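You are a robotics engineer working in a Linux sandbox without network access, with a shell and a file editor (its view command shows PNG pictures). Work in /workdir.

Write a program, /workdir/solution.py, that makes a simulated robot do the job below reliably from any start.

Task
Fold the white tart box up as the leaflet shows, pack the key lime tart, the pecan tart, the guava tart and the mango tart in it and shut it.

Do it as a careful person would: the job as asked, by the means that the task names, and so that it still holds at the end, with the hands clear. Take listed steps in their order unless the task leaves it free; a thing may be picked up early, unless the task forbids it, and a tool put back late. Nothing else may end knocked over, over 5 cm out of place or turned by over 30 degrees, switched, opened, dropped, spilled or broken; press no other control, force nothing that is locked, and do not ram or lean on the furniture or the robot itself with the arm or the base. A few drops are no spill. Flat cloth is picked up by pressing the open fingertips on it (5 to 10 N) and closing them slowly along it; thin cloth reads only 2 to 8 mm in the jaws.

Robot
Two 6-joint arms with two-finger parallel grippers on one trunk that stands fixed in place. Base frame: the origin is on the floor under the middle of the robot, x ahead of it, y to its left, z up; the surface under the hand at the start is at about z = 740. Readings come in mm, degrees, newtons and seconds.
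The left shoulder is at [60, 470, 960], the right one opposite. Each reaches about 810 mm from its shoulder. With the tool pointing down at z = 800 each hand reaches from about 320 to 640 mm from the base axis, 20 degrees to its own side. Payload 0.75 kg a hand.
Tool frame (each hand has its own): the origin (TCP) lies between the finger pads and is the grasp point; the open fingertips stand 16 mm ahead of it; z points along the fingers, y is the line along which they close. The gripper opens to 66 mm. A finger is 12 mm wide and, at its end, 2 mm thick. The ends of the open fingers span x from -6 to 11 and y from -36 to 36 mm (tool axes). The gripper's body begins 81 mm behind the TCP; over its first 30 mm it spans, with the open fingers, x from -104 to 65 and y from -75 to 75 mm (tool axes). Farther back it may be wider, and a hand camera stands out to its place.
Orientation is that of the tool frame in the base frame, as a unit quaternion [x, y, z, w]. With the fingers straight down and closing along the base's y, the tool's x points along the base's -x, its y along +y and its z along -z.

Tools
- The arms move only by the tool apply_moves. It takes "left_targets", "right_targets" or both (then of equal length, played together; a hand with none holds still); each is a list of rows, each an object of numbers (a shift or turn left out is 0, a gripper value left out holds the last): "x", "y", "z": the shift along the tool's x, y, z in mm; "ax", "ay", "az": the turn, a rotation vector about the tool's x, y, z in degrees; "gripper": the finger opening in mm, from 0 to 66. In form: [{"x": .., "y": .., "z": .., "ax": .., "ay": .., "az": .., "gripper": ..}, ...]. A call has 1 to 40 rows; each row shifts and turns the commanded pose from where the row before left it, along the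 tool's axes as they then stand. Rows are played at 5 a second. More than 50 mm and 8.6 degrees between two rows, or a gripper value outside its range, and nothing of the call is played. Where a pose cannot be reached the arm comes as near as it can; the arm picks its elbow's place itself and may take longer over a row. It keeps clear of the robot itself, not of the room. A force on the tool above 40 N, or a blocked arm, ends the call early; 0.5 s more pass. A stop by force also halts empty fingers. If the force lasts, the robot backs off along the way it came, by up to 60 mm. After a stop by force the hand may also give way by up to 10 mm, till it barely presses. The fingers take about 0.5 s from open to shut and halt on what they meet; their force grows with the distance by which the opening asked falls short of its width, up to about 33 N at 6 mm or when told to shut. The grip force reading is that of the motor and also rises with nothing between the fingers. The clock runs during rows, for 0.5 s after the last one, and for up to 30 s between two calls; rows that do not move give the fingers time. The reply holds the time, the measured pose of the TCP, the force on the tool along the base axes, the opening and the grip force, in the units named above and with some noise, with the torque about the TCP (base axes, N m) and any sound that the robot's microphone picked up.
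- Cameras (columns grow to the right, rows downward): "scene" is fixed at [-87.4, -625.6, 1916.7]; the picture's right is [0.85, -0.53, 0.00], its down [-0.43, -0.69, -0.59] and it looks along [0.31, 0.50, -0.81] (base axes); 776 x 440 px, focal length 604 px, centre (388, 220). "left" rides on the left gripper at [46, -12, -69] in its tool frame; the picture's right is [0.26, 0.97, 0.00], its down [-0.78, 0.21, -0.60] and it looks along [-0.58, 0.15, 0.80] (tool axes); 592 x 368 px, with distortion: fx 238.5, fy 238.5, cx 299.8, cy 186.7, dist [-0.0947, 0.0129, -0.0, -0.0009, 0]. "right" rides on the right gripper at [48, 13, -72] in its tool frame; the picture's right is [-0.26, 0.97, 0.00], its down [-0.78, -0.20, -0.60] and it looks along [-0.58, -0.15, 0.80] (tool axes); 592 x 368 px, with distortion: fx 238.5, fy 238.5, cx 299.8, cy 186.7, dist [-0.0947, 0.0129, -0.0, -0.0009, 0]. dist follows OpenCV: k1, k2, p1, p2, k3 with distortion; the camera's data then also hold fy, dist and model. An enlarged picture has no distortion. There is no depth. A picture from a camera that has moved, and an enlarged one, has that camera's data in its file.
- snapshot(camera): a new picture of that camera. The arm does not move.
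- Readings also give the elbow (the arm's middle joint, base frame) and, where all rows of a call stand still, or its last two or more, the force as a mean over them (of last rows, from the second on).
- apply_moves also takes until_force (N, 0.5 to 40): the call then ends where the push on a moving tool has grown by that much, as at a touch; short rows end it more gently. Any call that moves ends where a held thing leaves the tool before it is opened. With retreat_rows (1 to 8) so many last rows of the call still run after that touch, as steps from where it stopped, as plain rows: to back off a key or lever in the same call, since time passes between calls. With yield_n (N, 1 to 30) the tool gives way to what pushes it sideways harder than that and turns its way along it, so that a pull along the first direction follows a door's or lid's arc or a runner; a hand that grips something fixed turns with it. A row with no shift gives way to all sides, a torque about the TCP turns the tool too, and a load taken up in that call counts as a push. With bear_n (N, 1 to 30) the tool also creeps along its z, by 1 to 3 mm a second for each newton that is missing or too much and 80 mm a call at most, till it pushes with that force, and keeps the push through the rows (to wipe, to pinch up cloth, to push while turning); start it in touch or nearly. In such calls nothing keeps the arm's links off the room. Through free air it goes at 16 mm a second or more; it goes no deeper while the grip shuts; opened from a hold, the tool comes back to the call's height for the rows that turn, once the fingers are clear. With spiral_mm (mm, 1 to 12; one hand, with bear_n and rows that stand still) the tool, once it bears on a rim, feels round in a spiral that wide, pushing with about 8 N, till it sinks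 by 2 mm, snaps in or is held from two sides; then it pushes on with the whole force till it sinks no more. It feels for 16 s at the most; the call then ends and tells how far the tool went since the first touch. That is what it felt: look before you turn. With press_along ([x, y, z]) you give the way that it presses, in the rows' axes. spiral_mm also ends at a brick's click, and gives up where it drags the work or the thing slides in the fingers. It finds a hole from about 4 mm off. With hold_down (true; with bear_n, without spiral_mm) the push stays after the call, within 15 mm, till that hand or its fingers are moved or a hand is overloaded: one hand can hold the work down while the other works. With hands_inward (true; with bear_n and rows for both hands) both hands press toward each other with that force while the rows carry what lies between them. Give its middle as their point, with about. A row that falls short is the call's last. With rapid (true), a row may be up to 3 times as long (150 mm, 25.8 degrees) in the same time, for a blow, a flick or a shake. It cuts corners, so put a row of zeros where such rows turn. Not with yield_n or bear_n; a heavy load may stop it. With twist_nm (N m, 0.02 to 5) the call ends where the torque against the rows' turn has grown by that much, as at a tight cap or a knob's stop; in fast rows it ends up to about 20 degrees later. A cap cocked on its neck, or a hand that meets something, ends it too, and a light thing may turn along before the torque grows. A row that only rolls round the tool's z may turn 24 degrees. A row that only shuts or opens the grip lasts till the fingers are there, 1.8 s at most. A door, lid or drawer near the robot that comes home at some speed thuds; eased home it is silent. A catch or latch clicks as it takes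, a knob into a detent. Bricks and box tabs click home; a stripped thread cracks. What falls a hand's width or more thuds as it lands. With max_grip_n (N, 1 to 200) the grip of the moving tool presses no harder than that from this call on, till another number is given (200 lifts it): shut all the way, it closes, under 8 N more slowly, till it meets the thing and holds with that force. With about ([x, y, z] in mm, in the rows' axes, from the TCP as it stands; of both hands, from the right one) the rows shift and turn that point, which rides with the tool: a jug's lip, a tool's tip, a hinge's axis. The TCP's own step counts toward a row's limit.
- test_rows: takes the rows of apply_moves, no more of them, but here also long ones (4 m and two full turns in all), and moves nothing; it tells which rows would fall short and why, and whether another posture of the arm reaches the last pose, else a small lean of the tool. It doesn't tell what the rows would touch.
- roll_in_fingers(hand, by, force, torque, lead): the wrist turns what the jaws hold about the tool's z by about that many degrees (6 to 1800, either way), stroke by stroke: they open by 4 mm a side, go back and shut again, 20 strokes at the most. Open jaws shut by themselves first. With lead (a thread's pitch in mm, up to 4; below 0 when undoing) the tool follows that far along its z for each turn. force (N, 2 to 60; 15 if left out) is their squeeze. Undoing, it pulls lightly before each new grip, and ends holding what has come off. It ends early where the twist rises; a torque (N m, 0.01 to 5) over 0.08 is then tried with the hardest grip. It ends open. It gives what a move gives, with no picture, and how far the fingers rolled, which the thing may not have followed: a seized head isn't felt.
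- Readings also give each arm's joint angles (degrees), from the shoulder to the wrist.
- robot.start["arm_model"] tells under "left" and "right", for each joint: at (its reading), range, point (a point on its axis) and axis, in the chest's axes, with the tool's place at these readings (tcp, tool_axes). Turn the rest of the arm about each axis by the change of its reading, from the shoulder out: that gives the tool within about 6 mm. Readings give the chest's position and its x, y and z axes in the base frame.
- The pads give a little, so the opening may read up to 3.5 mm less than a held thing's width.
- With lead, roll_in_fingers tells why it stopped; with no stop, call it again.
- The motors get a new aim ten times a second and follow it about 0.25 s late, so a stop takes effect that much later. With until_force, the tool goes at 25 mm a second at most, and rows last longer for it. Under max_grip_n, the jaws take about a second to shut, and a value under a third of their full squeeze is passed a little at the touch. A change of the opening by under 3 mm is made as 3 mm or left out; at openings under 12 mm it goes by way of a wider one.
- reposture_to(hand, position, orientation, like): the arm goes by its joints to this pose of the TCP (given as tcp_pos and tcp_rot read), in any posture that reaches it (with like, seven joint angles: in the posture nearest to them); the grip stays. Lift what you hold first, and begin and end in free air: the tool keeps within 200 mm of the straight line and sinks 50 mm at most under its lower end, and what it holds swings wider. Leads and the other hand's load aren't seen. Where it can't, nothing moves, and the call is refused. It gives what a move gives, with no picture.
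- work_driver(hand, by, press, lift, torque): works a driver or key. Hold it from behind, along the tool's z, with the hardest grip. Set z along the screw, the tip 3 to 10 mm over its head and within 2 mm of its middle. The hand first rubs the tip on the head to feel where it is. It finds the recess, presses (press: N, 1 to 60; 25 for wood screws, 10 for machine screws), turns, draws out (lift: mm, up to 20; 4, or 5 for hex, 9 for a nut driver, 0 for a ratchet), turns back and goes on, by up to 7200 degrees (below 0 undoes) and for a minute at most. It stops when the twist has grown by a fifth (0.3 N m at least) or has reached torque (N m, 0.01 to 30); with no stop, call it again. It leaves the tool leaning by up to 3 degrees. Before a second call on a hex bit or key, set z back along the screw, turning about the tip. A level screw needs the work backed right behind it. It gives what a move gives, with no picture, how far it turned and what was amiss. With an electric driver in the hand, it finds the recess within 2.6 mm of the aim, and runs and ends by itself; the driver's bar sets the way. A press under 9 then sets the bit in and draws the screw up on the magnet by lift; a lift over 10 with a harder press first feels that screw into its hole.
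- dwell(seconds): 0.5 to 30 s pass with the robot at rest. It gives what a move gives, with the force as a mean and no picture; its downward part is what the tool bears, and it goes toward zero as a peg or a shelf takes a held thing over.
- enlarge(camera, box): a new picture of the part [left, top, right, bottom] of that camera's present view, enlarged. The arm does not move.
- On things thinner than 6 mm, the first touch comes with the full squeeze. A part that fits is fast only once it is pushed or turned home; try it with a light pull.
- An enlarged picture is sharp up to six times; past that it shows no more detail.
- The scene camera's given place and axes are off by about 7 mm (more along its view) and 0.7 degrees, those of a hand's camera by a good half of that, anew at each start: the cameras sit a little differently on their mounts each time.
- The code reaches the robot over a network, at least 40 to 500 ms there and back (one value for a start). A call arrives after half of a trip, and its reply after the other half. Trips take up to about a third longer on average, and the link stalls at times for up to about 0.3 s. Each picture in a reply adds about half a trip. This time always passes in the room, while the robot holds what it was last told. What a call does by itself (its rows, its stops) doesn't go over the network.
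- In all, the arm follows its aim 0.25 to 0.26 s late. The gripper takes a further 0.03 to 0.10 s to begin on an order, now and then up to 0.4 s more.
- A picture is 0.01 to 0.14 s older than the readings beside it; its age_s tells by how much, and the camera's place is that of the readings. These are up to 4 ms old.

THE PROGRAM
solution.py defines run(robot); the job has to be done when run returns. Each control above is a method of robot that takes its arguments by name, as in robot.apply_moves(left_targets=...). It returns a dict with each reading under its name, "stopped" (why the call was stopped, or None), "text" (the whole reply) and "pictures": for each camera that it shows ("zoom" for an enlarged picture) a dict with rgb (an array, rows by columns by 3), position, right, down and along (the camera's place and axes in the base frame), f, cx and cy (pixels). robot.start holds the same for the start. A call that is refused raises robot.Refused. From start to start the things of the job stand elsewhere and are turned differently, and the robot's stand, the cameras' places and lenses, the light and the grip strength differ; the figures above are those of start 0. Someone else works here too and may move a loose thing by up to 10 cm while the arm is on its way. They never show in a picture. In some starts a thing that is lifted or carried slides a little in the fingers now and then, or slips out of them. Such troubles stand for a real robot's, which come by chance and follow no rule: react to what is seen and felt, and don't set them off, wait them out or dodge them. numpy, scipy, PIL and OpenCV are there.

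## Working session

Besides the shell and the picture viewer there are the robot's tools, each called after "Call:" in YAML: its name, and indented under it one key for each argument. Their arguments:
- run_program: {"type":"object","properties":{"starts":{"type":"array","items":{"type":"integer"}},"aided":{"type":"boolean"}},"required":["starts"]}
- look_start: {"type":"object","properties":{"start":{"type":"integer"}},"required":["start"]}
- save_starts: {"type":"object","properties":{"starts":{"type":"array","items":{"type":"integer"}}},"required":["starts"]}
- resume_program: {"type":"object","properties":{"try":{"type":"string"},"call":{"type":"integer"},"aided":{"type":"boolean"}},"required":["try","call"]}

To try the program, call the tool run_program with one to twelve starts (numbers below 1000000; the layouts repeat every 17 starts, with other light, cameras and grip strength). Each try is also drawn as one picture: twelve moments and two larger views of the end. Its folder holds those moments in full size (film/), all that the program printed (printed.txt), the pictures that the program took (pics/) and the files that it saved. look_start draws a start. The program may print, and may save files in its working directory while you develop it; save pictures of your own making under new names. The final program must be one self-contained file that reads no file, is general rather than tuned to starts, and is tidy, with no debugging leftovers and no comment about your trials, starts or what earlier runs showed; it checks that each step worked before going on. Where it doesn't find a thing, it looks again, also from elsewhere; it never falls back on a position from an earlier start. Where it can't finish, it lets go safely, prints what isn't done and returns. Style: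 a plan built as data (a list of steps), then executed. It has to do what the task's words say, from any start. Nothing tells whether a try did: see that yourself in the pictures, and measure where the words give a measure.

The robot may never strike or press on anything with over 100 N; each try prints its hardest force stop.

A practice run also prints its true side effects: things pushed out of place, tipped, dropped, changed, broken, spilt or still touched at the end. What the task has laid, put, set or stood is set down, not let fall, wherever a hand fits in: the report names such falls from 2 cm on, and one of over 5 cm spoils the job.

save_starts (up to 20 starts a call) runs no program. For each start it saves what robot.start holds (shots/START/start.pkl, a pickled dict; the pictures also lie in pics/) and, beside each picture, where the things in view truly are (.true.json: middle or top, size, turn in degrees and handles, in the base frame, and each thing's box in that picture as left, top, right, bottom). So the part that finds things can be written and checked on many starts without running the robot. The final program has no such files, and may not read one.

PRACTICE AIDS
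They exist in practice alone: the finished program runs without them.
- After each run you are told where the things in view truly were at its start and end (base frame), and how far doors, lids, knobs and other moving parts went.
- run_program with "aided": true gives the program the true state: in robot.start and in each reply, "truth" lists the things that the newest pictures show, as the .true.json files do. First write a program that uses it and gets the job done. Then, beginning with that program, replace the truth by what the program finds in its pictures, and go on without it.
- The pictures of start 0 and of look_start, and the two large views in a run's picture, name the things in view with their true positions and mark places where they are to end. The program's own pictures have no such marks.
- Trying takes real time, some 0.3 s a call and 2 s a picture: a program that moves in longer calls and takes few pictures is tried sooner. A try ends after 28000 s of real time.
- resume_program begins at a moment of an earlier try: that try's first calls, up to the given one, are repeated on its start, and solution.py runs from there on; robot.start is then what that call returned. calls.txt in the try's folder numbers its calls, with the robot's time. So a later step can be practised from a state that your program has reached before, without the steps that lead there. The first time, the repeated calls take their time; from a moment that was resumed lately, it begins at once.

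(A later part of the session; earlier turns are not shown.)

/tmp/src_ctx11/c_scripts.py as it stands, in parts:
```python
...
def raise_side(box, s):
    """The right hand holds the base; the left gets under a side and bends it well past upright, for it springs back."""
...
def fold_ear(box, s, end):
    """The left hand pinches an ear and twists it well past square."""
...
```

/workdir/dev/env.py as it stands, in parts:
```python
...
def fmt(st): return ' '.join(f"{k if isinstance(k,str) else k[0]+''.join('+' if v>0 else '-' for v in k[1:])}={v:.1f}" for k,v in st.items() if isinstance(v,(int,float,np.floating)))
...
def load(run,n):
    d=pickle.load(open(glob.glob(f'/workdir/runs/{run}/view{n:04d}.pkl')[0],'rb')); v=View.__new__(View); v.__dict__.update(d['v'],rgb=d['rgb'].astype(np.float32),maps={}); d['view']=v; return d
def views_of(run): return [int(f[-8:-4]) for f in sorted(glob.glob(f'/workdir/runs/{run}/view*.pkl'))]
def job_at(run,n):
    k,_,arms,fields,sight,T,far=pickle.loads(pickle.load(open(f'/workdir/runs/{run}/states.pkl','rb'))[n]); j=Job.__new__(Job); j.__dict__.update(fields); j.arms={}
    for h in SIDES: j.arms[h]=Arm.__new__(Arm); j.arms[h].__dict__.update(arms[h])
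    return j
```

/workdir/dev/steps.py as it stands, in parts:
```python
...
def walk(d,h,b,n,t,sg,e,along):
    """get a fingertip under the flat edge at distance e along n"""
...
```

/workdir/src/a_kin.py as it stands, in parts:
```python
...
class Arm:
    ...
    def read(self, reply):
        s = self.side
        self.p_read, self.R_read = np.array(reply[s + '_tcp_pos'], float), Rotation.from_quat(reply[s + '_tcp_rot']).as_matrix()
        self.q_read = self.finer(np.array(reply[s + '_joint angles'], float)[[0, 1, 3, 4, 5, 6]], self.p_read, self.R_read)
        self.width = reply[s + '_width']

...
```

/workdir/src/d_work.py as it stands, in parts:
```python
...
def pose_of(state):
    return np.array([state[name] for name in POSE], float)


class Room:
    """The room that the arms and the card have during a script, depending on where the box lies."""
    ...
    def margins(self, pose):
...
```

```bash
cd /workdir; ls runs/076_start113; cat dev/wrap.py | head -120; cat dev/env.py
```

```text
calls.txt
film
film.png
log.txt
pics
printed.txt
solution.py
states.pkl
view0001.pkl
view0002.pkl
view0005.pkl
view0007.pkl
view0009.pkl
view0011.pkl
view0013.pkl
view0017.pkl
view0019.pkl
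view0021.pkl
view0023.pkl
view0025.pkl
view0027.pkl
view0029.pkl
view0032.pkl
view0034.pkl
view0044.pkl
view0047.pkl
view0049.pkl
view0051.pkl
view0053.pkl
view0055.pkl
view0058.pkl
view0060.pkl
view0062.pkl
view0064.pkl
view0066.pkl
view0068.pkl
view0072.pkl
view0083.pkl
view0084.pkl
view0087.pkl
view0098.pkl
view0099.pkl
view0102.pkl
view0106.pkl
view0117.pkl
view0118.pkl
view0121.pkl
view0130.pkl
view0131.pkl
view0134.pkl
view0135.pkl
view0137.pkl
view0141.pkl
view0152.pkl
view0153.pkl
view0156.pkl
view0166.pkl
view0167.pkl
view0170.pkl
view0171.pkl
view0174.pkl
view0178.pkl
view0189.pkl
view0190.pkl
view0193.pkl
view0204.pkl
view0205.pkl
view0208.pkl
view0209.pkl
view0211.pkl
view0215.pkl
view0226.pkl
view0227.pkl
view0230.pkl
view0240.pkl
view0241.pkl
view0244.pkl
view0245.pkl
view0248.pkl
view0252.pkl
view0263.pkl
view0264.pkl
view0266.pkl
view0270.pkl
view0282.pkl
view0283.pkl
view0285.pkl
view0302.pkl
view0303.pkl
view0306.pkl
view0314.pkl
view0315.pkl
view0319.pkl
view0333.pkl
view0334.pkl
view0336.pkl
view0341.pkl
view0352.pkl
view0353.pkl
view0355.pkl
view0359.pkl
view0370.pkl
view0371.pkl
view0374.pkl
view0383.pkl
view0384.pkl
view0387.pkl
view0391.pkl
view0403.pkl
view0404.pkl
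view0407.pkl
view0418.pkl
view0419.pkl
view0422.pkl
view0426.pkl
view0438.pkl
view0439.pkl
view0441.pkl
view0445.pkl
view0456.pkl
view0457.pkl
view0460.pkl
view0462.pkl
view0464.pkl
view0468.pkl
view0476.pkl
view0478.pkl
view0480.pkl
view0483.pkl
view0487.pkl
view0494.pkl
view0496.pkl
view0498.pkl
view0500.pkl
view0504.pkl
view0511.pkl
view0513.pkl
view0515.pkl
view0517.pkl
view0521.pkl
view0528.pkl
view0531.pkl
view0550.pkl
view0551.pkl
view0554.pkl
view0556.pkl
view0562.pkl
view0563.pkl
view0565.pkl
view0576.pkl


# ================================================================ development wrapper (not part of the solution)
import resource, os, pickle, glob, time, json, traceback
np.set_printoptions(precision=1, suppress=True, linewidth=190)
CFG = dict(stop=None, resume=None, help=False, patch=None)
class D: T = {}; n = 0; t = 0; states = {}; log = None; views = []; step = ''; job = None; k = 0
def short(k): return k if isinstance(k, str) else k[0] + ''.join('+' if v > 0 else '-' for v in k[1:])
def fmt(st): return ' '.join(f'{short(k)}={v:.1f}' for k, v in st.items() if isinstance(v, (int, float, np.floating)) and v)
TRUE = {'front': 'front wall', 'rim': 'wall top', 'inner': 'inner wall', 'back': 'back wall', 'lid': 'lid', 'flap': 'lid flap'}
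for s_, n_ in ((1, 'right'), (-1, 'left')):
    TRUE.update({('side', s_): n_ + ' side', ('ear', s_, 1): n_ + ' back ear', ('ear', s_, -1): n_ + ' front ear', ('wing', s_): n_ + ' lid wing'})
def log(*a):
    print(f'#{D.n} t={D.t:.0f}', *a, file=D.log, flush=True)
def take(r):
    D.t = r.get('time') or D.t
    for t in r.get('truth') or []: D.T[t['name'].replace('white tart box ', '')] = dict(t, n=D.n)
def true_box(age=3):
    T = {k: t for k, t in D.T.items() if t['n'] >= D.n - age}
    st = {k: T[n]['now'] for k, n in TRUE.items() if n in T and 'now' in T[n]}
    t = T.get('inside') or T.get('white tart box')
    if t: p = t.get('top') or t['centre']; st.update(x=p[0], y=p[1], yaw=t['yaw'])
    N = {k: v for k, v in {'front wall': (0, -83.2), 'right side': (91.4, -1.7), 'left side': (-91.4, -1.7), 'back wall': (0, 79.8)}.items() if k in T}
    if len(N) >= 2:
        A = np.array(list(N.values())); P = np.array([T[k]['pivot'][:2] for k in N]); a, b = A - A.mean(0), P - P.mean(0)
        yaw = np.degrees(np.arctan2((a[:, 0] * b[:, 1] - a[:, 1] * b[:, 0]).sum(), (a * b).sum())); o = P.mean(0) - rot(Z, yaw)[:2, :2] @ A.mean(0)
        st.update(x=o[0], y=o[1], yaw=yaw)
    return st
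def errs(st):
    t = true_box()
    return 'err ' + ' '.join(f'{short(k)}={wrap(st[k] - v):+.1f}' for k, v in t.items() if k in POSE or abs(st[k] - v) > 2.5) if t else ''
_call = Rig.call
def call(self, name, **kw):
    try: r = _call(self, name, **kw)
    except Trouble as e: log('REFUSED', name, e); raise
    D.n += 1; take(r)
    if name == 'apply_moves':
        extra = [l for l in r['text'].split('\n') if l and not l.startswith(('left_', 'right_', 'time', 'chest', 'left joints', 'right joints', 'stops so'))]
        if extra: log('TEXT', extra)
    return r
Rig.call = call
_go = Rig.go
def go(self, aims, *a, **kw):
    _go(self, aims, *a, **kw)
    if not D.job.box: return
    R, o = placed(D.job.box); out = ''
    for h in aims:
        arm = self.arms[h]; p = arm.tip(arm.q_read)[0]; out += f' {h[0].upper()} {(p - o) @ R} e={(p - arm.tip()[0]) @ R} w={arm.width}'
    t = true_box(0)
    log('   go' + out, '|', ' '.join(f'{short(k)}={v:.0f}' for k, v in t.items() if k in POSE or abs(v - D.job.box[k]) > 4))
Rig.go = go
_view = Rig.view
def view(self, camera, *a):
    v = _view(self, camera, *a); j = D.job
    pickle.dump(dict(rgb=v.rgb.astype(np.uint8), v={k: x for k, x in v.__dict__.items() if k not in ('rgb', 'maps')}, box=j.box, tin=j.tin, leaflet=j.leaflet, true=true_box(0), step=D.step,
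                     T={k: t for k, t in D.T.items() if t['n'] == D.n}), open(f'view{D.n:04d}.pkl', 'wb'))
    return v
Rig.view = view
_fit_box = Job.fit_box
def fit_box(self, views, spread, creases):
    t = time.process_time(); f = _fit_box(self, views, spread, creases)
    log(f'  fit({spread}) {f.share:.2f}/{f.count}', fmt({k: f.state[k] for k in (*POSE, *creases)}), [f'{n}/{s:.2f}' for n, s in (support(f, BOX.beyond(c)) for c in creases)], errs(f.state), f'{time.process_time() - t:.1f}s')
    return f
Job.fit_box = fit_box
_look = Job.look
def look(self, *a, **kw):
    try: f = _look(self, *a, **kw)
    except Trouble:
        if not CFG['help']: raise
        f = None
    t = true_box()
    if CFG['help'] and t:
        bad = {k: v for k, v in t.items() if abs(wrap(self.box[k] - v)) > (5 if k in POSE else 7) or f is None}
        if bad: log('HELP', fmt(bad)); self.box = {**self.box, **bad}
    return f
Job.look = look
_refine = refine
def refine(thing, views, state, doubts, *a):
    f = _refine(thing, views, state, doubts, *a)
    if thing is not TART and (thing is not BOX or len(views) == 1):
        name = 'box' if thing is BOX else 'tin' if thing is TIN else 'leaflet'; t = D.T.get('small baking tin')
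        log(f'  refine {name} {views[0].side} {f.share:.2f}/{f.count}', pose_of(f.state), 'moved', pose_of(f.state) - pose_of(state), errs(f.state) if thing is BOX else (t['centre'][:2], t['yaw']) if thing is TIN and t else '')
    return f
_find_tarts = find_tarts
def find_tarts(*a):
    ts = _find_tarts(*a); T = {k: t for k, t in D.T.items() if k.endswith(' tart')}
    def near(t):
        if not T: return ''
        k = min(T, key=lambda k: np.linalg.norm(spot(t) - T[k]['centre'][:2])); return f"{'' if k == str(t['flavour']) + ' tart' else 'IS ' + k}{spot(t) - T[k]['centre'][:2]}"
    log('  tarts', [f"{t['flavour']} {t['seen']:.2f} {near(t)}" for t in ts]); return ts
_calibrate = calibrate
def calibrate(arms, sightings):
    m = _calibrate(arms, sightings); log(f'  calibrate miss', (m * 10).round().astype(int), errs(sightings[-1][0])); return m
_carry, _drag = Job.carry, Job.drag
def carry(self, goal, st): log('CARRY', pose_of(self.box), '->', goal); _carry(self, goal, st)
def drag(self, goal): log('DRAG', pose_of(self.box), '->', goal); _drag(self, goal)
Job.carry, Job.drag = carry, drag
def keep():
    j = D.job
    sight = [(st, [(dict(m.view.__dict__, maps={}, rgb=None, open=None), *m[1:]) for m in ms]) for st, ms in j.sightings]
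    D.states[D.n] = pickle.dumps((D.k, D.step, {h: a.__dict__ for h, a in j.arms.items()}, {k: v for k, v in j.__dict__.items() if k not in ('robot', 'arms', 'sightings', 'troubled')}, sight, D.T, getattr(D, 'far', 0)))
    pickle.dump(D.states, open('states.pkl', 'wb'))
_attempt = attempt
def attempt(job, step):
    log(f'STEP {D.k} {step.name}'); D.step = step.name; keep()
    try: ok = _attempt(job, step)
    except Trouble as e: log('RAISED', e); raise
    log('  ->', 'ok' if ok else 'FAILED', job.troubled or '')
    if 'calibrate' in step.name: [log('  errors', h, a.errors) for h, a in job.arms.items()]
    return ok
def restore(job, name, n):
    st = pickle.load(open(glob.glob(f'/workdir/runs/{name}*/states.pkl')[0], 'rb')); D.states = {k: v for k, v in st.items() if k <= n}
    D.k, _, arms, fields, sight, D.T, D.far = pickle.loads(st[n]); D.n = n; job.__dict__.update(fields)
    for h in SIDES: job.arms[h] = Arm.__new__(Arm); job.arms[h].__dict__.update(arms[h])
    def mk(d): v = View.__new__(View); v.__dict__.update(d); return v
    job.sightings = [(s, [Match(mk(m[0]), *m[1:]) for m in ms]) for s, ms in sight]
def run(robot):
    D.log = open('log.txt', 'w')
    if isinstance(CFG['resume'], list):
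        def off(name, n, stop):
import glob,pickle,json,sys,time,os
exec(''.join(open(f).read() for f in sorted(glob.glob('/workdir/src/*.py'))))
np.set_printoptions(precision=1,suppress=True,linewidth=190)
def fmt(st): return ' '.join(f"{k if isinstance(k,str) else k[0]+''.join('+' if v>0 else '-' for v in k[1:])}={v:.1f}" for k,v in st.items() if isinstance(v,(int,float,np.floating)))
def draw(view,items,k=1):
    im=np.ascontiguousarray(view.rgb[:,:,::-1].astype(np.uint8)); im[view.open==0]=im[view.open==0]//2+np.array([60,0,0],np.uint8)
    im=cv2.resize(im,None,fx=k,fy=k)
    for thing,st in items:
        ch=thing.choose(view,st); uv,n=view.edges(*thing.place(st,ch)); ok=view.shows(uv)
        if not ok.any(): continue
        f,m=view.match(thing.feature,uv[ok],n[ok],2)
        for p,g in zip(uv[ok],f&(np.linalg.norm(m-uv[ok],axis=1)<1.5)): cv2.circle(im,tuple(np.rint((p+.5)*k-.5).astype(int).tolist()),1,(0,255,0) if g else (255,0,255),-1)
    return im
def sheet(ims,cols,fn='/tmp/a.png',scale=1):
    ims=[cv2.resize(i,None,fx=scale,fy=scale,interpolation=cv2.INTER_AREA) for i in ims]; ims+=[ims[0]*0]*(-len(ims)%cols)
    cv2.imwrite(fn,np.vstack([np.hstack(ims[i:i+cols]) for i in range(0,len(ims),cols)]))
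def load(run,n):
    d=pickle.load(open(glob.glob(f'/workdir/runs/{run}/view{n:04d}.pkl')[0],'rb')); v=View.__new__(View); v.__dict__.update(d['v'],rgb=d['rgb'].astype(np.float32),maps={}); d['view']=v; return d
def views_of(run): return [int(f[-8:-4]) for f in sorted(glob.glob(f'/workdir/runs/{run}/view*.pkl'))]
def job_at(run,n):
    k,_,arms,fields,sight,T,far=pickle.loads(pickle.load(open(f'/workdir/runs/{run}/states.pkl','rb'))[n]); j=Job.__new__(Job); j.__dict__.update(fields); j.arms={}
    for h in SIDES: j.arms[h]=Arm.__new__(Arm); j.arms[h].__dict__.update(arms[h])
    return j
```

View /workdir/start0/pics/000_scene.png

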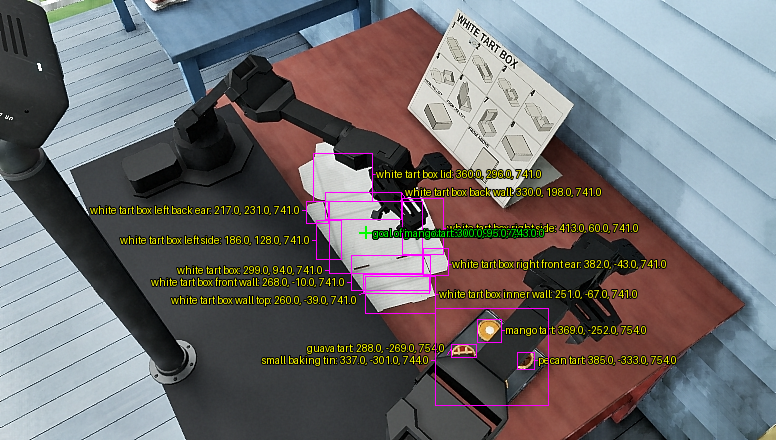

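View /workdir/runs/076_start113/film.png

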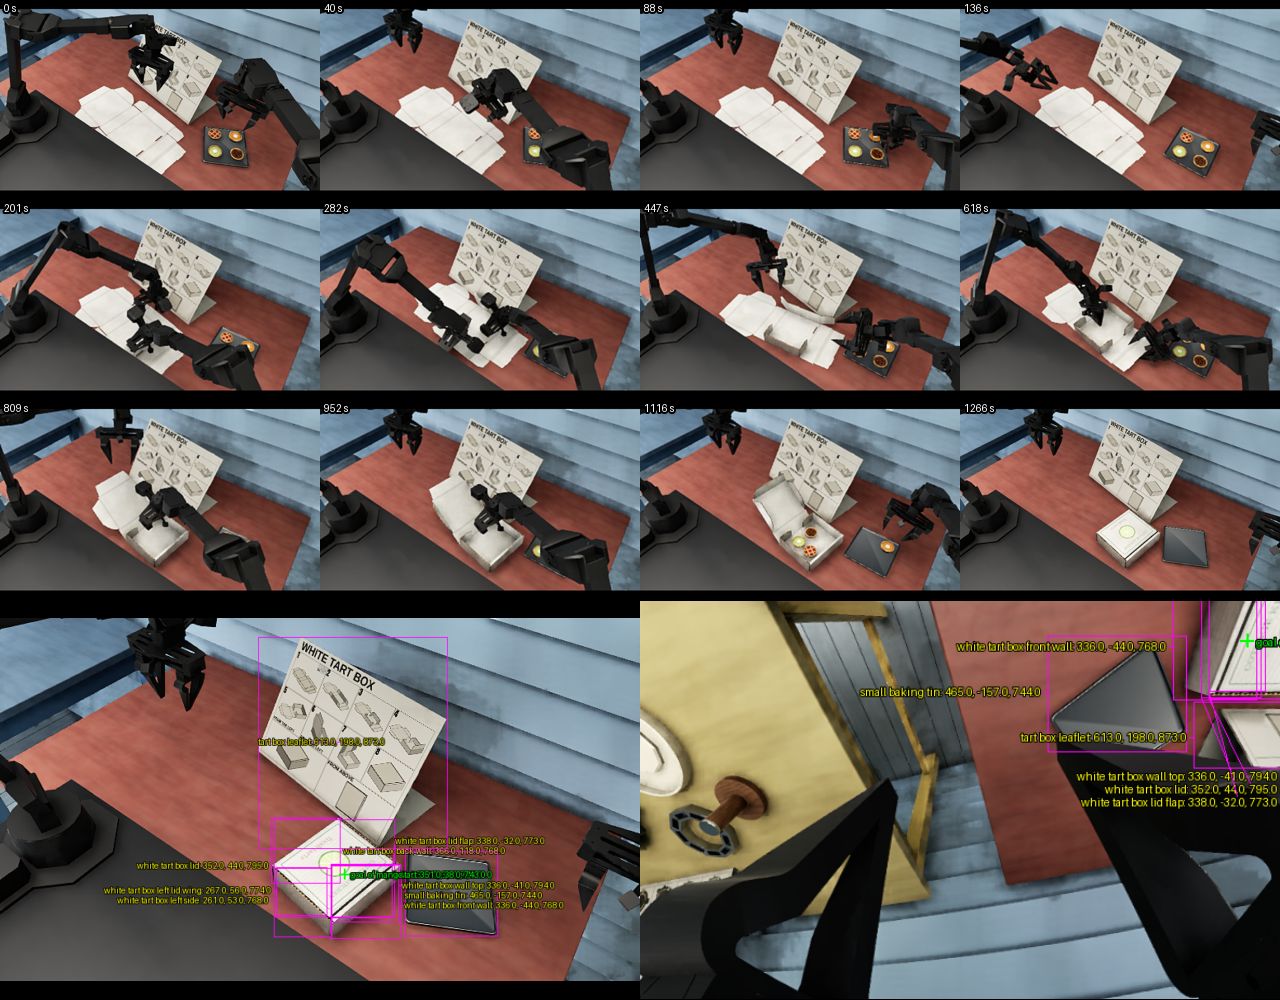

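```bash
cd /workdir; cat > /tmp/l.py <<'E'
exec(open('/workdir/dev/env.py').read())
run='076_start113'
last=None
for n in views_of(run):
    d=pickle.load(open(f'runs/{run}/view{n:04d}.pkl','rb'))
    for k,t in d['T'].items():
        if 'leaf' in k or 'sheet' in k or 'stand' in k or 'instr' in k:
            p=(t.get('centre') or t.get('top'), t.get('yaw'))
            if p!=last: print(n,d['step'],k,p, d['leaflet'] and fmt(d['leaflet']))
            last=p
print(list(d['T']))
E
python3 /tmp/l.py
```

```text
1 find the leaflet tart box leaflet ([606.0, 199.0, 873.0], -102.0) None
98 raise a side tart box leaflet ([611.0, 199.0, 873.0], -102.0) x=522.5 y=214.3 yaw=-12.4
215 fold an ear in tart box leaflet ([613.0, 198.0, 873.0], -102.0) x=522.5 y=214.3 yaw=-12.4
['white tart box', 'key lime tart', 'inside', 'pecan tart', 'guava tart', 'mango tart', 'small baking tin', 'front wall', 'right side', 'right front ear', 'wall top', 'inner wall', 'right back ear', 'lid', 'lid flap', 'right lid wing']
```

```bash
cd /workdir; sed -n '/STEP 5/,/STEP 8/p' runs/076_start113/log.txt | grep -v calibrate | cut -c1-200 | head -70; cat > /tmp/l.py <<'E'
exec(open('/workdir/dev/env.py').read())
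run='076_start113'
st=pickle.load(open(f'runs/{run}/states.pkl','rb')); print(list(st))
for n in (87,208,211):
    d=pickle.load(open(f'runs/{run}/view{n:04d}.pkl','rb')); j=job_at(run,max(k for k in st if k<=n)); j.box=d['box']
    print(n,d['step'],fmt(j.box))
    sc=raise_side(j.box,1) if n==87 else fold_ear(j.box,1,1)
    print(Room(j,sc).margins(pose_of(j.box)))
E
python3 /tmp/l.py
```

```text
#44 t=99 STEP 5 put the blank within reach
#44 t=99   -> ok 
#45 t=102    go R [ 124.9 -517.9  302.1] e=[1.9 1.5 2.1] w=66.0 | x=301 y=157 yaw=-11
#46 t=109    go L [12.6 90.9 68.6] e=[ 1.1 -0.7  0.1] w=66.0 | x=302 y=157 yaw=-10
#47 t=109   refine box left 0.96/104 [306.3 152.4 -10.8] moved [-0.4 -0.8  0. ] err x=+4.7 y=-4.5 yaw=-0.5
#48 t=118    go L [-12.8  39.6  68.9] e=[-1.5  0.7  0.7] w=66.0 | x=302 y=157 yaw=-10
#49 t=118   refine box left 1.00/62 [306.7 153.3 -10.9] moved [0.9 0.4 0. ] err x=+5.1 y=-3.6 yaw=-0.5
#50 t=123    go L [-43.8 175.7  95.4] e=[-1.6 -0.7 -0.3] w=66.0 | x=302 y=157 yaw=-10
#51 t=123   refine box left 0.97/78 [304.8 154.4 -11. ] moved [-1.3  2.  -0.3] err x=+3.3 y=-2.5 yaw=-0.7
#52 t=129    go L [ 52.1 161.7  89.7] e=[ 0.8  0.3 -1.2] w=66.0 | x=301 y=157 yaw=-10
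#53 t=129   refine box left 0.99/143 [306.2 153.8 -10.6] moved [0.4 0.9 0.2] err x=+4.6 y=-3.1 yaw=-0.3
#54 t=136    go L [-60.1 160.4 192.4] e=[0.2 0.4 1.4] w=66.0 | x=302 y=157 yaw=-10
#55 t=136   refine box left 0.98/89 [305.9 152.5 -10.5] moved [-0.2 -0.5  0.2] err x=+4.3 y=-4.4 yaw=-0.2
#56 t=146    go L [-19.6 227.5 298.8] e=[-0.7  0.  -1.2] w=66.0 | x=301 y=157 yaw=-11
#57 t=154    go R [ 16.  -37.2 188.6] e=[-1.1  0.2 -1.6] w=66.0 | x=302 y=157 yaw=-10
#58 t=154   refine box right 0.99/139 [307.  152.3 -10.5] moved [ 0.8 -0.6  0.2] err x=+5.4 y=-4.6 yaw=-0.2
#59 t=158    go R [ 15.6 -28.7 115.8] e=[-1.8 -1.  -0.8] w=66.0 | x=302 y=157 yaw=-10
#60 t=158   refine box right 0.97/155 [304.9 152.4 -11.1] moved [-1.3 -0.5 -0.4] err x=+3.4 y=-4.5 yaw=-0.8
#61 t=167    go R [  17.8 -115.3   68.7] e=[-0.4  0.8  0.3] w=66.0 | x=302 y=157 yaw=-10
#62 t=167   refine box right 1.00/113 [306.2 152.9 -10.8] moved [ 0.   0.1 -0.1] err x=+4.7 y=-4.0 yaw=-0.4
#63 t=175    go R [-102.5   -3.6  197.3] e=[ 0.  -0.7 -0. ] w=66.0 | x=302 y=157 yaw=-10
#64 t=175   refine box right 0.98/197 [305.1 153.6 -10.9] moved [-1.4  0.7 -0.2] err x=+3.6 y=-3.3 yaw=-0.6
#65 t=180    go R [-100.7 -212.2  200.9] e=[1.8 0.6 3.5] w=66.0 | x=302 y=157 yaw=-10
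#66 t=180   refine box right 0.95/138 [306.2 152.3 -10.7] moved [-0.3 -0.6 -0.1] err x=+4.6 y=-4.6 yaw=-0.4
#66 t=180   refine box left 0.96/104 [306.4 153.  -10.7] moved [-0.6 -0.1 -0.1] err x=+4.9 y=-3.9 yaw=-0.3
#66 t=180   refine box left 1.00/62 [307.4 153.4 -10.6] moved [ 0.4  0.3 -0. ] err x=+5.9 y=-3.5 yaw=-0.3
#66 t=180   refine box left 0.98/79 [305.4 154.8 -10.8] moved [-1.7  1.6 -0.2] err x=+3.8 y=-2.2 yaw=-0.5
#66 t=180   refine box left 0.99/143 [307.3 153.8 -10.5] moved [0.3 0.7 0.1] err x=+5.8 y=-3.1 yaw=-0.2
#66 t=180   refine box left 0.98/90 [306.9 153.  -10.4] moved [-0.1 -0.1  0.2] err x=+5.3 y=-3.9 yaw=-0.1
#66 t=180   refine box right 0.99/139 [307.8 152.9 -10.4] moved [ 0.8 -0.3  0.2] err x=+6.3 y=-4.0 yaw=-0.1
#66 t=180   refine box right 0.97/155 [305.8 152.8 -11. ] moved [-1.3 -0.4 -0.4] err x=+4.2 y=-4.1 yaw=-0.7
#66 t=180   refine box right 1.00/114 [307.1 153.3 -10.6] moved [ 0.   0.2 -0. ] err x=+5.5 y=-3.6 yaw=-0.3
#66 t=180   refine box right 0.98/198 [305.6 154.  -10.9] moved [-1.5  0.9 -0.3] err x=+4.0 y=-2.9 yaw=-0.6
#66 t=180   refine box right 0.95/138 [306.7 153.1 -10.8] moved [-0.4 -0.1 -0.2] err x=+5.1 y=-3.9 yaw=-0.4
#66 t=180   -> ok 
#66 t=180   errors left [-1.2  0.4 -0.1  3.7 -1.1 -3.7  1.8 -0.4  0.5 -0.1 -3.4 -2.5 -0.1 -0.2  0.1 -0.3 -0.2]
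#66 t=180   errors right [ 0.  -0.4 -0.2 -1.1 -0.9  3.7 -1.8  0.5 -0.8 -3.5 -1.5 -0.7 -0.3  0.2  0.1 -0.2  0.5]
#66 t=180 STEP 7 raise a side
#67 t=189    go R [-21.  -23.5  83.4] e=[-1.  -0.9  0.3] w=66.0 | x=302 y=157 yaw=-10
#68 t=189   refine box right 0.95/106 [306.4 152.8 -10.7] moved [-0.7 -0.3 -0.1] err x=+4.8 y=-4.1 yaw=-0.4
#69 t=191    go R [-20.2 -23.   16.2] e=[-0.2 -0.3 -3. ] w=66.0 | x=302 y=157 yaw=-10
#70 t=193    go R [-19.2 -21.1   6.3] e=[ 0.8  1.5 -1.9] w=66.0 | x=302 y=157 yaw=-10
#71 t=197    go L [122.   47.9  74.3] e=[-0.3  0.2  1.3] w=66.0 | x=302 y=157 yaw=-10
#72 t=197   refine box left 1.00/102 [307.8 154.2 -10.6] moved [0.7 1.  0. ] err x=+6.2 y=-2.8 yaw=-0.3
#73 t=199    go L [122.1  47.1  12.8] e=[-0.3 -0.7 -0.2] w=66.0 | x=302 y=157 yaw=-10
#74 t=201    go L [111.7  47.9   3. ] e=[-0.6  0.2 -0. ] w=66.0 | x=302 y=157 yaw=-10
#75 t=206    go L [112.5  39.6  13.5] e=[-1.6  0.6  0.7] w=66.0 | side+=5 x=301 y=157 yaw=-10
#76 t=208    go L [106.4  39.7  33.1] e=[0.  0.6 0.1] w=66.0 | side+=28 x=301 y=157 yaw=-10
#77 t=214    go L [29.3 37.7 36.8] e=[ 4.5 -1.3  7.5] w=65.6 | side+=145 ear++=-21 ear+-=-22 x=301 y=157 yaw=-10
#79 t=223    go L [85.9 39.5 92.3] e=[ 0.5  0.4 -0.4] w=66.0 | side+=92 ear++=-38 ear+-=-40 x=301 y=157 yaw=-10
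#80 t=225    go R [-18.7 -24.   80.5] e=[ 1.3 -1.4 -2.6] w=66.0 | side+=92 ear++=-38 ear+-=-40 x=301 y=156 yaw=-10
#81 t=228    go R [  48.5 -120.3  152.7] e=[ 0.4  0.2 -0.4] w=66.0 | ear+-=-40 x=301 y=156 yaw=-10
#82 t=230    go L [  0.9  66.1 178.5] e=[-0.6  0.6 -1.7] w=66.0 | ear+-=-40 x=301 y=156 yaw=-10
#84 t=230   fit(44) 0.95/360 x=305.8 y=152.5 yaw=-10.4 side+=91.9 ear++=-36.7 ear+-=-40.2 ['148/0.89', '51/0.84', '32/0.84'] err x=+5.2 y=-3.7 yaw=-0.1 0.5s
#84 t=230   -> ok 
#84 t=230 STEP 8 turn the lid to the left
[0, 1, 2, 25, 29, 44, 66, 84, 118, 153, 190, 227, 264, 283, 303, 315, 334, 353, 371, 404, 439, 457, 476, 494, 511, 528, 551, 576, 577]
87 raise a side x=305.8 y=152.5 yaw=-10.4 front=0.0 rim=0.0 inner=0.0 back=0.0 lid=0.0 flap=0.0 side+=91.9 ear+-=-40.2 ear++=-36.7 wing+=0.0 side-=0.0 ear--=0.0 ear-+=0.0 wing-=0.0
[ 22.   22.   22.   10.8  23.   15.   23.3  71.6 171.9  69.8]
208 fold an ear in x=359.4 y=126.9 yaw=-6.0 front=0.0 rim=0.0 inner=0.0 back=0.0 lid=0.0 flap=0.0 side+=89.0 ear+-=-32.1 ear++=-28.9 wing+=0.0 side-=83.3 ear--=91.0 ear-+=89.5 wing-=0.0
[ 22.   22.   22.   64.4  69.3 122.8  19.5  21.6  46.4  40.6]
211 fold an ear in x=359.6 y=126.9 yaw=-6.0 front=0.0 rim=0.0 inner=0.0 back=0.0 lid=0.0 flap=0.0 side+=89.1 ear+-=-31.8 ear++=-28.9 wing+=0.0 side-=83.4 ear--=91.0 ear-+=89.4 wing-=0.0
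[ 22.   22.   22.   64.6  69.5 123.1  19.5  21.8  46.4  40.6]
```

```bash
cd /workdir; sed -n '/STEP 8/,/STEP 10/p' runs/076_start113/log.txt | grep -v calibrate | cut -c1-200 | head -30; cat > /tmp/l.py <<'E'
exec(open('/workdir/dev/env.py').read())
run='076_start113'
for n in views_of(run):
    d=pickle.load(open(f'runs/{run}/view{n:04d}.pkl','rb'))
    t=d['T'].get('tart box leaflet')
    if t and 60<n<230: print(n,d['step'],t['centre'],t['yaw'],t.get('size'))
E
python3 /tmp/l.py
```

```text
#84 t=230 STEP 8 turn the lid to the left
#84 t=230   -> ok 
#84 t=230 STEP 9 raise a side
#84 t=230 CARRY [305.8 152.5 -10.4] -> [390.  103.   -4.3]
#85 t=236    go R [ 119.4 -518.4  299.8] e=[-0.7  1.  -0.2] w=66.0 | x=301 y=156 yaw=-10
#86 t=237    go L [89.2 28.8 92.8] e=[-2.2 -1.2  1.3] w=50.0 | x=301 y=156 yaw=-10
#87 t=237   refine box left 0.77/82 [306.4 151.9 -10.4] moved [ 0.6 -0.6  0.1] err x=+5.8 y=-4.3 yaw=-0.0
#88 t=239    go L [89.4 30.2 31.5] e=[-2.   0.2 -2. ] w=50.0 | x=301 y=156 yaw=-10
#89 t=240    go L [90.2 30.  30.2] e=[-1.2  0.  -3.3] w=1.9 | x=300 y=157 yaw=-10
#90 t=242    go L [178.7   4.5  33.5] e=[-0.8 -1.5  0. ] w=1.9 | ear++=-32 ear+-=-28 x=384 y=105 yaw=-4
#91 t=243    go L [179.1   4.5  33.5] e=[-0.4 -1.6  0. ] w=1.9 | ear++=-32 ear+-=-28 x=384 y=105 yaw=-4
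#92 t=244    go L [180.2   4.6  34. ] e=[ 0.7 -1.4  0.5] w=1.9 | ear++=-32 ear+-=-28 x=385 y=105 yaw=-4
#93 t=245    go L [179.7   7.1  31.9] e=[ 0.2  1.1 -1.6] w=1.9 | ear++=-31 ear+-=-28 x=385 y=109 yaw=-5
#94 t=247    go L [92.5 32.  33.5] e=[ 1.1  2.  -0. ] w=35.9 | ear++=-31 ear+-=-30 x=384 y=109 yaw=-5
#95 t=248    go L [93.2 31.8 93.2] e=[1.8 1.8 1.7] w=35.9 | ear++=-31 ear+-=-30 x=384 y=109 yaw=-5
#96 t=251    go R [  32.2 -138.8  142.2] e=[-0.1 -1.4 -1.5] w=66.0 | ear++=-31 ear+-=-30 x=384 y=109 yaw=-5
#97 t=252    go L [ 10.5  64.9 180.8] e=[ 1.8 -0.1  0.6] w=65.9 | ear++=-31 ear+-=-30 x=384 y=109 yaw=-5
#99 t=252   fit(44) 0.89/212 x=389.2 y=105.3 yaw=-5.2 [] err ear++=-4.1 ear+-=-7.5 x=+5.1 y=-3.7 yaw=-0.1 0.5s
#100 t=260    go L [-86.6 267.9 298.8] e=[-3.  -0.4 -1.2] w=65.9 | ear++=-31 ear+-=-30 x=384 y=109 yaw=-5
#101 t=265    go R [ 21.5 -23.9  82.2] e=[ 1.5 -1.3 -1. ] w=66.0 | ear++=-31 ear+-=-30 x=384 y=109 yaw=-5
#102 t=265   refine box right 0.88/142 [389.1 105.8  -5.1] moved [-0.1  0.5  0. ] err ear++=-4.1 ear+-=-7.5 x=+5.2 y=-3.1 yaw=-0.2
#103 t=266    go R [ 20.6 -23.8  21.1] e=[ 0.6 -1.1  1.9] w=66.0 | ear++=-31 ear+-=-30 x=384 y=109 yaw=-5
#104 t=269    go R [ 21.  -23.9   6.7] e=[ 1.  -1.3 -1.5] w=65.8 | ear++=-31 ear+-=-29 x=384 y=109 yaw=-5
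#105 t=273    go L [-122.6   39.2   72.7] e=[ 0.8  2.9 -0.4] w=65.9 | ear++=-31 ear+-=-29 x=384 y=109 yaw=-5
#106 t=273   refine box left 0.99/106 [389.6 105.6  -5.2] moved [ 0.4  0.3 -0. ] err ear++=-4.1 ear+-=-8.3 x=+5.5 y=-3.6 yaw=-0.4
#107 t=275    go L [-124.5   37.    14.1] e=[-1.1  0.6  0.9] w=65.9 | ear++=-31 ear+-=-29 x=384 y=109 yaw=-5
#108 t=278    go L [-112.3   36.5    2.4] e=[ 1.1  0.2 -0.8] w=66.1 | ear++=-30 ear+-=-29 x=384 y=109 yaw=-5
#109 t=282    go L [-109.2   46.9    9.9] e=[ 3.6  1.3 -0.4] w=66.0 | ear++=-30 ear+-=-30 side-=6 x=385 y=109 yaw=-5
#110 t=284    go L [-104.    47.2   29.6] e=[ 1.1  1.5 -0.9] w=66.0 | ear++=-30 ear+-=-31 side-=28 x=386 y=110 yaw=-5
#111 t=290    go L [-22.7  44.7  34.4] e=[ 0.3 -0.7  6.6] w=66.0 | ear++=-30 ear+-=-31 side-=149 ear-+=-31 ear--=-31 x=386 y=110 yaw=-5
72 raise a side [606.0, 199.0, 873.0] -102.0 [420.0, 193.0, 265.0]
87 raise a side [606.0, 199.0, 873.0] -102.0 [420.0, 193.0, 265.0]
98 raise a side [611.0, 199.0, 873.0] -102.0 [420.0, 193.0, 265.0]
99 raise a side [611.0, 199.0, 873.0] -102.0 [420.0, 193.0, 265.0]
102 raise a side [611.0, 199.0, 873.0] -102.0 [420.0, 193.0, 265.0]
215 fold an ear in [613.0, 198.0, 873.0] -102.0 [420.0, 193.0, 265.0]
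```

```bash
cd /workdir; sed -n 120,170p dev/wrap.py; grep -n "STEP 2[3-9]\|left the tool\|FAILED\|tarts" runs/075_start104/log.txt | cut -c1-260 | tail -40; df -h /workdir | tail -1; du -sh runs
```

```text
        def off(name, n, stop):
            arms = pickle.loads(pickle.load(open(glob.glob(f'/workdir/runs/{name}*/states.pkl')[0], 'rb'))[n])[2]
            return sum(np.linalg.norm(arms[h]['p_read'] - robot.start[h + '_tcp_pos']) for h in SIDES)
        best = min(CFG['resume'], key=lambda c: off(*c)); CFG.update(resume=best[:2], stop=best[2]); log('RESUME', best, off(*best))
    if CFG['resume']:
        job = Job.__new__(Job); job.robot, job.arms, job.troubled, job.clicks, job.lost, job.poses_tried = robot, {}, None, 0, False, {h: [] for h in SIDES}; restore(job, *CFG['resume'])
    else: job = Job(robot)
    D.job = job; take(robot.start); t0 = time.time()
    try:
        if CFG['patch']: return CFG['patch'](job)
        while True:
            if D.k == len(SURVEY): D.far = 1 if abs(wrap(job.box['yaw'])) < 90 else -1
            steps = SURVEY + plan(getattr(D, 'far', 1)) + TIDYING
            if D.k >= min(len(steps), CFG['stop'] or 99): break
            if not achieve(job, steps[D.k]):
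                print('GAVE UP at', D.k, steps[D.k].name); log('GAVE UP')
                if D.k < len(steps) - 2: D.k = len(steps) - 3
            D.k += 1
    except Exception:
        traceback.print_exc(file=D.log); print(traceback.format_exc()[-400:])
    finally:
        keep(); log('END', D.k); print(f'ended at step {D.k}, call {D.n}, {D.t:.0f}s, real {time.time() - t0:.0f}s, cpu {time.process_time():.0f}s, {resource.getrusage(0).ru_maxrss // 1024} MB')
320:#261 t=625 TEXT ['stopped in row 20 (right hand): the held thing left the tool; the commanded pose is now the measured one']
452:#387 t=907 STEP 23 fold the flap in
470:#405 t=937 STEP 24 pack the key lime tart
473:#408 t=943   tarts ['pecan 1.00 [-5.7  6.2]', 'guava 1.00 [-4.6  5.8]', 'key lime 1.00 [-4.1  5.9]', 'mango 0.67 [-4.6  4. ]']
475:#410 t=946   tarts ['key lime 1.00 [-3.3  4.1]']
488:#423 t=966   tarts ['key lime 1.00 [-7.7  2.8]']
490:#423 t=966 STEP 25 pack the pecan tart
492:#425 t=971   tarts ['pecan 1.00 [-5.4  6.4]', 'guava 0.92 [-3.7  6.4]', 'mango 0.69 [-4.5  4.5]']
494:#427 t=974   tarts ['pecan 1.00 [-5.  5.]']
502:#435 t=984 TEXT ['stopped in row 4 (right hand): the held thing left the tool; the commanded pose is now the measured one']
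508:#441 t=994   tarts []
510:#443 t=995   tarts []
511:#443 t=995   -> FAILED stopped in row 4 (right hand): the held thing left the tool; the commanded pose is now the measured one
512:#443 t=995 STEP 25 pack the pecan tart
514:#445 t=998   tarts ['pecan 1.00 [-6.8  5.5]', 'guava 1.00 [-4.9  6.1]', 'mango 0.64 [-5.9  4. ]']
516:#447 t=1001   tarts ['pecan 1.00 [-4.8  4.4]']
529:#460 t=1020   tarts ['pecan 1.00 [-8.9  3. ]']
531:#460 t=1020 STEP 26 pack the guava tart
533:#462 t=1024   tarts ['guava 0.94 [-4.5  6. ]', 'mango 0.67 [-5.9  3.7]']
535:#464 t=1026   tarts ['guava 1.00 [-4.2  5.1]']
550:#479 t=1048   tarts ['guava 1.00 [-6.5  4.4]']
552:#479 t=1048 STEP 27 pack the mango tart
554:#481 t=1053   tarts ['mango 1.00 [-5.6  5.1]']
556:#483 t=1055   tarts ['mango 1.00 [-5.2  5.2]']
571:#498 t=1076   tarts ['mango 1.00 [-8.5  5. ]']
573:#498 t=1076 STEP 28 shut the lid
586:#512 t=1122 TEXT ['stopped in row 17 (right hand): the held thing left the tool; the commanded pose is now the measured one']
597:#522 t=1141 STEP 29 put the tin back
/dev/vda        252G  8.0G   74G  10% /
6.6G	runs
```

```bash
cd /workdir; sed -n 490,512p runs/075_start104/log.txt | cut -c1-220; sed -n '/STEP 25/,/STEP 26/p' runs/076_start104/log.txt | cut -c1-200; sed -n '424,440p' runs/075_start104/calls.txt | cut -c1-200
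```

```text
#423 t=966 STEP 25 pack the pecan tart
#424 t=971    go R [ 137.4 -302.8  136.7] e=[ 1.5  2.8 -0.2] w=66.0 | x=359 y=17 yaw=-9
#425 t=971   tarts ['pecan 1.00 [-5.4  6.4]', 'guava 0.92 [-3.7  6.4]', 'mango 0.69 [-4.5  4.5]']
#426 t=974    go R [ 181.2 -276.    81.1] e=[-0.9  0.6 -0.7] w=66.0 | x=359 y=17 yaw=-9
#427 t=974   tarts ['pecan 1.00 [-5.  5.]']
#428 t=976    go R [ 181.9 -277.3   38.7] e=[-0.8  0.7  0.9] w=66.0 | x=359 y=17 yaw=-9
#429 t=976    go R [ 181.9 -279.    35.2] e=[-0.8 -1.  -2.6] w=66.0 | x=359 y=17 yaw=-9
#430 t=978    go R [ 183.8 -277.2   39.6] e=[1.1 0.8 1.8] w=66.0 | x=359 y=17 yaw=-9
#431 t=979    go R [ 181.7 -276.4   11.5] e=[-1.   1.6 -0.3] w=66.0 | x=359 y=17 yaw=-9
#432 t=980    go R [ 181.4 -278.    10.2] e=[-1.3  0.  -1.6] w=66.0 | x=359 y=17 yaw=-9
#433 t=981    go R [ 182.  -277.5   13.3] e=[-0.7  0.5  1.5] w=66.0 | x=359 y=17 yaw=-9
#434 t=982    go R [ 185.3 -277.3   15.4] e=[2.6 0.7 3.6] w=48.5 | x=359 y=17 yaw=-9
#435 t=984 TEXT ['stopped in row 4 (right hand): the held thing left the tool; the commanded pose is now the measured one']
#436 t=986    go R [ 184.7 -277.2   17.9] e=[2.  0.8 6.1] w=0.0 | x=359 y=17 yaw=-9
#437 t=987    go R [ 184.7 -276.7   17. ] e=[2.  1.4 5.2] w=0.0 | x=359 y=17 yaw=-9
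#438 t=988    go R [ 186.4 -276.4   16.7] e=[3.7 1.6 5. ] w=15.9 | x=359 y=17 yaw=-9
#439 t=991    go R [ 180.8 -295.7   77.1] e=[-1.9 -0.8 -2.6] w=15.9 | x=359 y=17 yaw=-9
#440 t=994    go R [ 24.3   5.7 139.9] e=[ 0.7 -1.5 -5.1] w=66.0 | side-=90 ear-+=88 x=359 y=17 yaw=-9
#441 t=994   tarts []
#442 t=995    go R [ -0.5 -13.5 180.9] e=[0.4 1.  0.4] w=66.0 | side-=90 ear-+=88 x=359 y=17 yaw=-9
#443 t=995   tarts []
#443 t=995   -> FAILED stopped in row 4 (right hand): the held thing left the tool; the commanded pose is now the measured one
#443 t=995 STEP 25 pack the pecan tart
#431 t=939 STEP 25 pack the pecan tart
#432 t=941    go R [ 142.  -299.6  137. ] e=[0.2 2.2 0.1] w=66.0 | x=355 y=13 yaw=-9
#433 t=941   tarts ['pecan 1.00 [-5.2  5.2]', 'guava 0.92 [-3.3  4.4]', 'mango 0.69 [-4.4  2.8]']
#434 t=944    go R [ 184.3 -272.7   81.5] e=[-2.3 -0.2 -0.3] w=66.0 | x=355 y=13 yaw=-9
#435 t=944   tarts ['pecan 1.00 [-4.4  5. ]']
#436 t=946    go R [ 186.9 -272.9   38.4] e=[-0.6 -0.3  0.6] w=66.0 | x=355 y=13 yaw=-9
#437 t=946   tarts ['pecan 1.00 [-4.6  4.5]']
#438 t=948    go R [ 187.9 -273.1   11.1] e=[ 0.4 -0.5 -0.7] w=66.0 | x=355 y=13 yaw=-9
#439 t=952    go R [ 186.8 -273.7    8.7] e=[-0.6 -1.1 -3.1] w=41.7 | x=355 y=13 yaw=-9
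#440 t=955    go R [  34.8 -120.4   75.2] e=[ 0.8  0.2 -1.6] w=41.8 | x=355 y=13 yaw=-9
#441 t=955   refine box right 0.80/77 [347.9  18.3  -8.9] moved [-0.2  0.2 -0.2] err lid=-2.9 side-=-3.8 x=-6.8 y=+5.2 yaw=+0.3
#442 t=958    go R [34.7 32.7 75.9] e=[ 0.7 -1.7 -0.9] w=41.8 | ear-+=88 x=355 y=13 yaw=-9
#443 t=959    go R [34.5 34.2 38.5] e=[ 0.5 -0.1 -0.3] w=41.8 | ear-+=88 x=355 y=13 yaw=-9
#444 t=960    go R [34.6 34.3 10. ] e=[ 0.6 -0.  -0.8] w=41.8 | ear-+=88 x=355 y=13 yaw=-9
#445 t=962    go R [33.  33.3  8. ] e=[-1.  -1.1 -2.8] w=57.8 | ear-+=88 x=355 y=13 yaw=-9
#446 t=964    go R [35.7 13.8 94. ] e=[1.7 0.  0.7] w=57.8 | ear-+=88 x=355 y=13 yaw=-9
#447 t=965    go R [ 23.3   7.8 143.9] e=[-0.2  0.5 -1.1] w=65.8 | ear-+=88 x=355 y=13 yaw=-9
#448 t=965   tarts ['pecan 1.00 [-7.6  3.4]']
#448 t=965   -> ok 
#448 t=965 STEP 26 pack the guava tart
424 971.1 s apply_moves
425 971.2 s snapshot
426 974.1 s apply_moves
427 974.2 s snapshot
428 975.5 s apply_moves
429 976.5 s apply_moves
430 977.5 s apply_moves
431 978.7 s apply_moves
432 979.7 s apply_moves
433 980.7 s apply_moves
434 982.5 s apply_moves
435 984.5 s apply_moves
436 986.1 s apply_moves
437 987.1 s apply_moves
438 988.5 s apply_moves
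439 991.0 s apply_moves
440 993.6 s apply_moves
```

```bash
cd /workdir; grep -H "FAILED\|RAISED" runs/07[0-6]_*/log.txt | cut -c6-170 | tail -50; tail -5 runs/075_start104/printed.txt; awk 'length>132 {print FILENAME": "FNR": "length}' src/*.py
```

```text
070_start9/log.txt:#251 t=604 RAISED the box cannot be made out
070_start9/log.txt:#437 t=1016   -> FAILED the box seems to have moved
070_start9/log.txt:#459 t=1059   -> FAILED the box seems to have moved
070_start9/log.txt:#482 t=1116 RAISED the box cannot be made out
070_start9/log.txt:#505 t=1177 RAISED the box cannot be made out
070_start9/log.txt:#528 t=1238 RAISED the box cannot be made out
072_start14/log.txt:#554 t=1399 RAISED the box cannot be made out
072_start14/log.txt:#568 t=1437 RAISED the box cannot be made out
072_start14/log.txt:#593 t=1519   -> FAILED 
072_start14/log.txt:#601 t=1554   -> FAILED no hold to carry the box by
075_start104/log.txt:#443 t=995   -> FAILED stopped in row 4 (right hand): the held thing left the tool; the commanded pose is now the measured one
075_start107/log.txt:#427 t=1124   -> FAILED the box seems to have moved
075_start110/log.txt:#432 t=1146   -> FAILED 
075_start110/log.txt:#463 t=1211 RAISED refused: row 1 steps farther than a row can; nothing moved
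075_start110/log.txt:#463 t=1211 RAISED refused: row 1 steps farther than a row can; nothing moved
075_start110/log.txt:#463 t=1211 RAISED refused: row 1 steps farther than a row can; nothing moved
075_start110/log.txt:#463 t=1211 RAISED refused: row 1 steps farther than a row can; nothing moved
075_start110/log.txt:#463 t=1211 RAISED refused: row 1 steps farther than a row can; nothing moved
075_start110/log.txt:#463 t=1211 RAISED refused: row 1 steps farther than a row can; nothing moved
075_start110/log.txt:#463 t=1211 RAISED refused: row 1 steps farther than a row can; nothing moved
075_start110/log.txt:#463 t=1211 RAISED refused: row 1 steps farther than a row can; nothing moved
075_start110/log.txt:#463 t=1211 RAISED refused: row 1 steps farther than a row can; nothing moved
075_start110/log.txt:#463 t=1211 RAISED refused: row 1 steps farther than a row can; nothing moved
075_start110/log.txt:#463 t=1211 RAISED refused: row 1 steps farther than a row can; nothing moved
075_start110/log.txt:#463 t=1211 RAISED refused: row 1 steps farther than a row can; nothing moved
075_start110/log.txt:#463 t=1211 RAISED refused: row 1 steps farther than a row can; nothing moved
075_start110/log.txt:#463 t=1211 RAISED refused: row 1 steps farther than a row can; nothing moved
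075_start111/log.txt:#406 t=1097   -> FAILED the box seems to have moved
075_start112/log.txt:#424 t=1212   -> FAILED the box seems to have moved
075_start113/log.txt:#444 t=1177   -> FAILED 
075_start113/log.txt:#495 t=1258 RAISED refused: row 1 steps farther than a row can; nothing moved
075_start113/log.txt:#495 t=1258 RAISED refused: row 1 steps farther than a row can; nothing moved
075_start113/log.txt:#495 t=1258 RAISED refused: row 1 steps farther than a row can; nothing moved
075_start113/log.txt:#495 t=1258 RAISED refused: row 1 steps farther than a row can; nothing moved
075_start113/log.txt:#495 t=1258 RAISED refused: row 1 steps farther than a row can; nothing moved
075_start113/log.txt:#495 t=1258 RAISED refused: row 1 steps farther than a row can; nothing moved
075_start113/log.txt:#495 t=1258 RAISED refused: row 1 steps farther than a row can; nothing moved
075_start113/log.txt:#495 t=1258 RAISED refused: row 1 steps farther than a row can; nothing moved
075_start113/log.txt:#495 t=1258 RAISED refused: row 1 steps farther than a row can; nothing moved
075_start113/log.txt:#495 t=1258 RAISED refused: row 1 steps farther than a row can; nothing moved
075_start113/log.txt:#495 t=1258 RAISED refused: row 1 steps farther than a row can; nothing moved
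075_start113/log.txt:#495 t=1258 RAISED refused: row 1 steps farther than a row can; nothing moved
075_start113/log.txt:#495 t=1258 RAISED refused: row 1 steps farther than a row can; nothing moved
075_start113/log.txt:#495 t=1258 RAISED refused: row 1 steps farther than a row can; nothing moved
075_start114/log.txt:#218 t=692   -> FAILED 
075_start114/log.txt:#249 t=776   -> FAILED 
075_start114/log.txt:#280 t=865   -> FAILED 
075_start114/log.txt:#518 t=1492   -> FAILED the box seems to have moved
076_start103/log.txt:#261 t=557   -> FAILED stopped in row 1 (left hand): the force on the tool passed its limit at 44 N (the readings are from after the stop); the 
076_start126/log.txt:#425 t=939   -> FAILED the box seems to have moved
pack the pecan tart: stopped in row 4 (right hand): the held thing left the tool; the commanded pose is now the measured one
ended at step 31, call 526, 1154s, real 1949s, cpu 146s
src/a_kin.py: 387: 133
src/b_vision.py: 83: 138
src/b_vision.py: 169: 134
src/b_vision.py: 170: 134
src/b_vision.py: 332: 133
src/b_vision.py: 345: 136
src/c_scripts.py: 60: 137
src/c_scripts.py: 135: 137
src/c_scripts.py: 168: 138
src/c_scripts.py: 171: 143
src/c_scripts.py: 180: 133
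src/c_scripts.py: 211: 140
src/c_scripts.py: 242: 133
src/c_scripts.py: 275: 134
src/c_scripts.py: 302: 134
src/c_scripts.py: 321: 133
src/c_scripts.py: 322: 135
src/d_work.py: 48: 137
src/d_work.py: 254: 135
src/e_plan.py: 174: 144
src/e_plan.py: 343: 133
src/e_plan.py: 386: 149
src/e_plan.py: 391: 138
```

```bash
cd /workdir; cat src/*.py > /tmp/all.py; python3 - <<'E'
import ast,re,collections
src=open('/tmp/all.py').read(); t=ast.parse(src)
names=collections.Counter(n.id for n in ast.walk(t) if isinstance(n,ast.Name) and isinstance(n.ctx,ast.Load))
attrs=collections.Counter(n.attr for n in ast.walk(t) if isinstance(n,ast.Attribute) and isinstance(n.ctx,ast.Load))
for n in ast.walk(t):
    if isinstance(n,(ast.FunctionDef,ast.ClassDef)) and not names[n.name] and not attrs[n.name] and not n.name.startswith('__'): print('unused def',n.name)
    if isinstance(n,ast.Name) and isinstance(n.ctx,ast.Store) and not names[n.id] and n.id!='_': print('unused name',n.id,n.lineno)
    if isinstance(n,ast.Attribute) and isinstance(n.ctx,ast.Store) and not attrs[n.attr]: print('unused attr',n.attr)
    if isinstance(n,ast.FunctionDef):
        loads={m.id for m in ast.walk(n) if isinstance(m,ast.Name) and isinstance(m.ctx,ast.Load)}
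        for a in n.args.args:
            if a.arg not in loads and a.arg!='self': print('unused arg',n.name,a.arg)
        for m in ast.walk(n):
            if isinstance(m,ast.Name) and isinstance(m.ctx,ast.Store) and m.id not in loads and m.id!='_': print('unused local',n.name,m.id)
E
```

```text
unused arg raise_front box
unused arg click_tabs box
unused arg raise_back box
unused local slide_tin arm
unused local slide_tin origin
unused arg packing box
unused def run
unused arg choose view
unused arg choose state
unused local drag origin
unused local drag up
unused local script up
```

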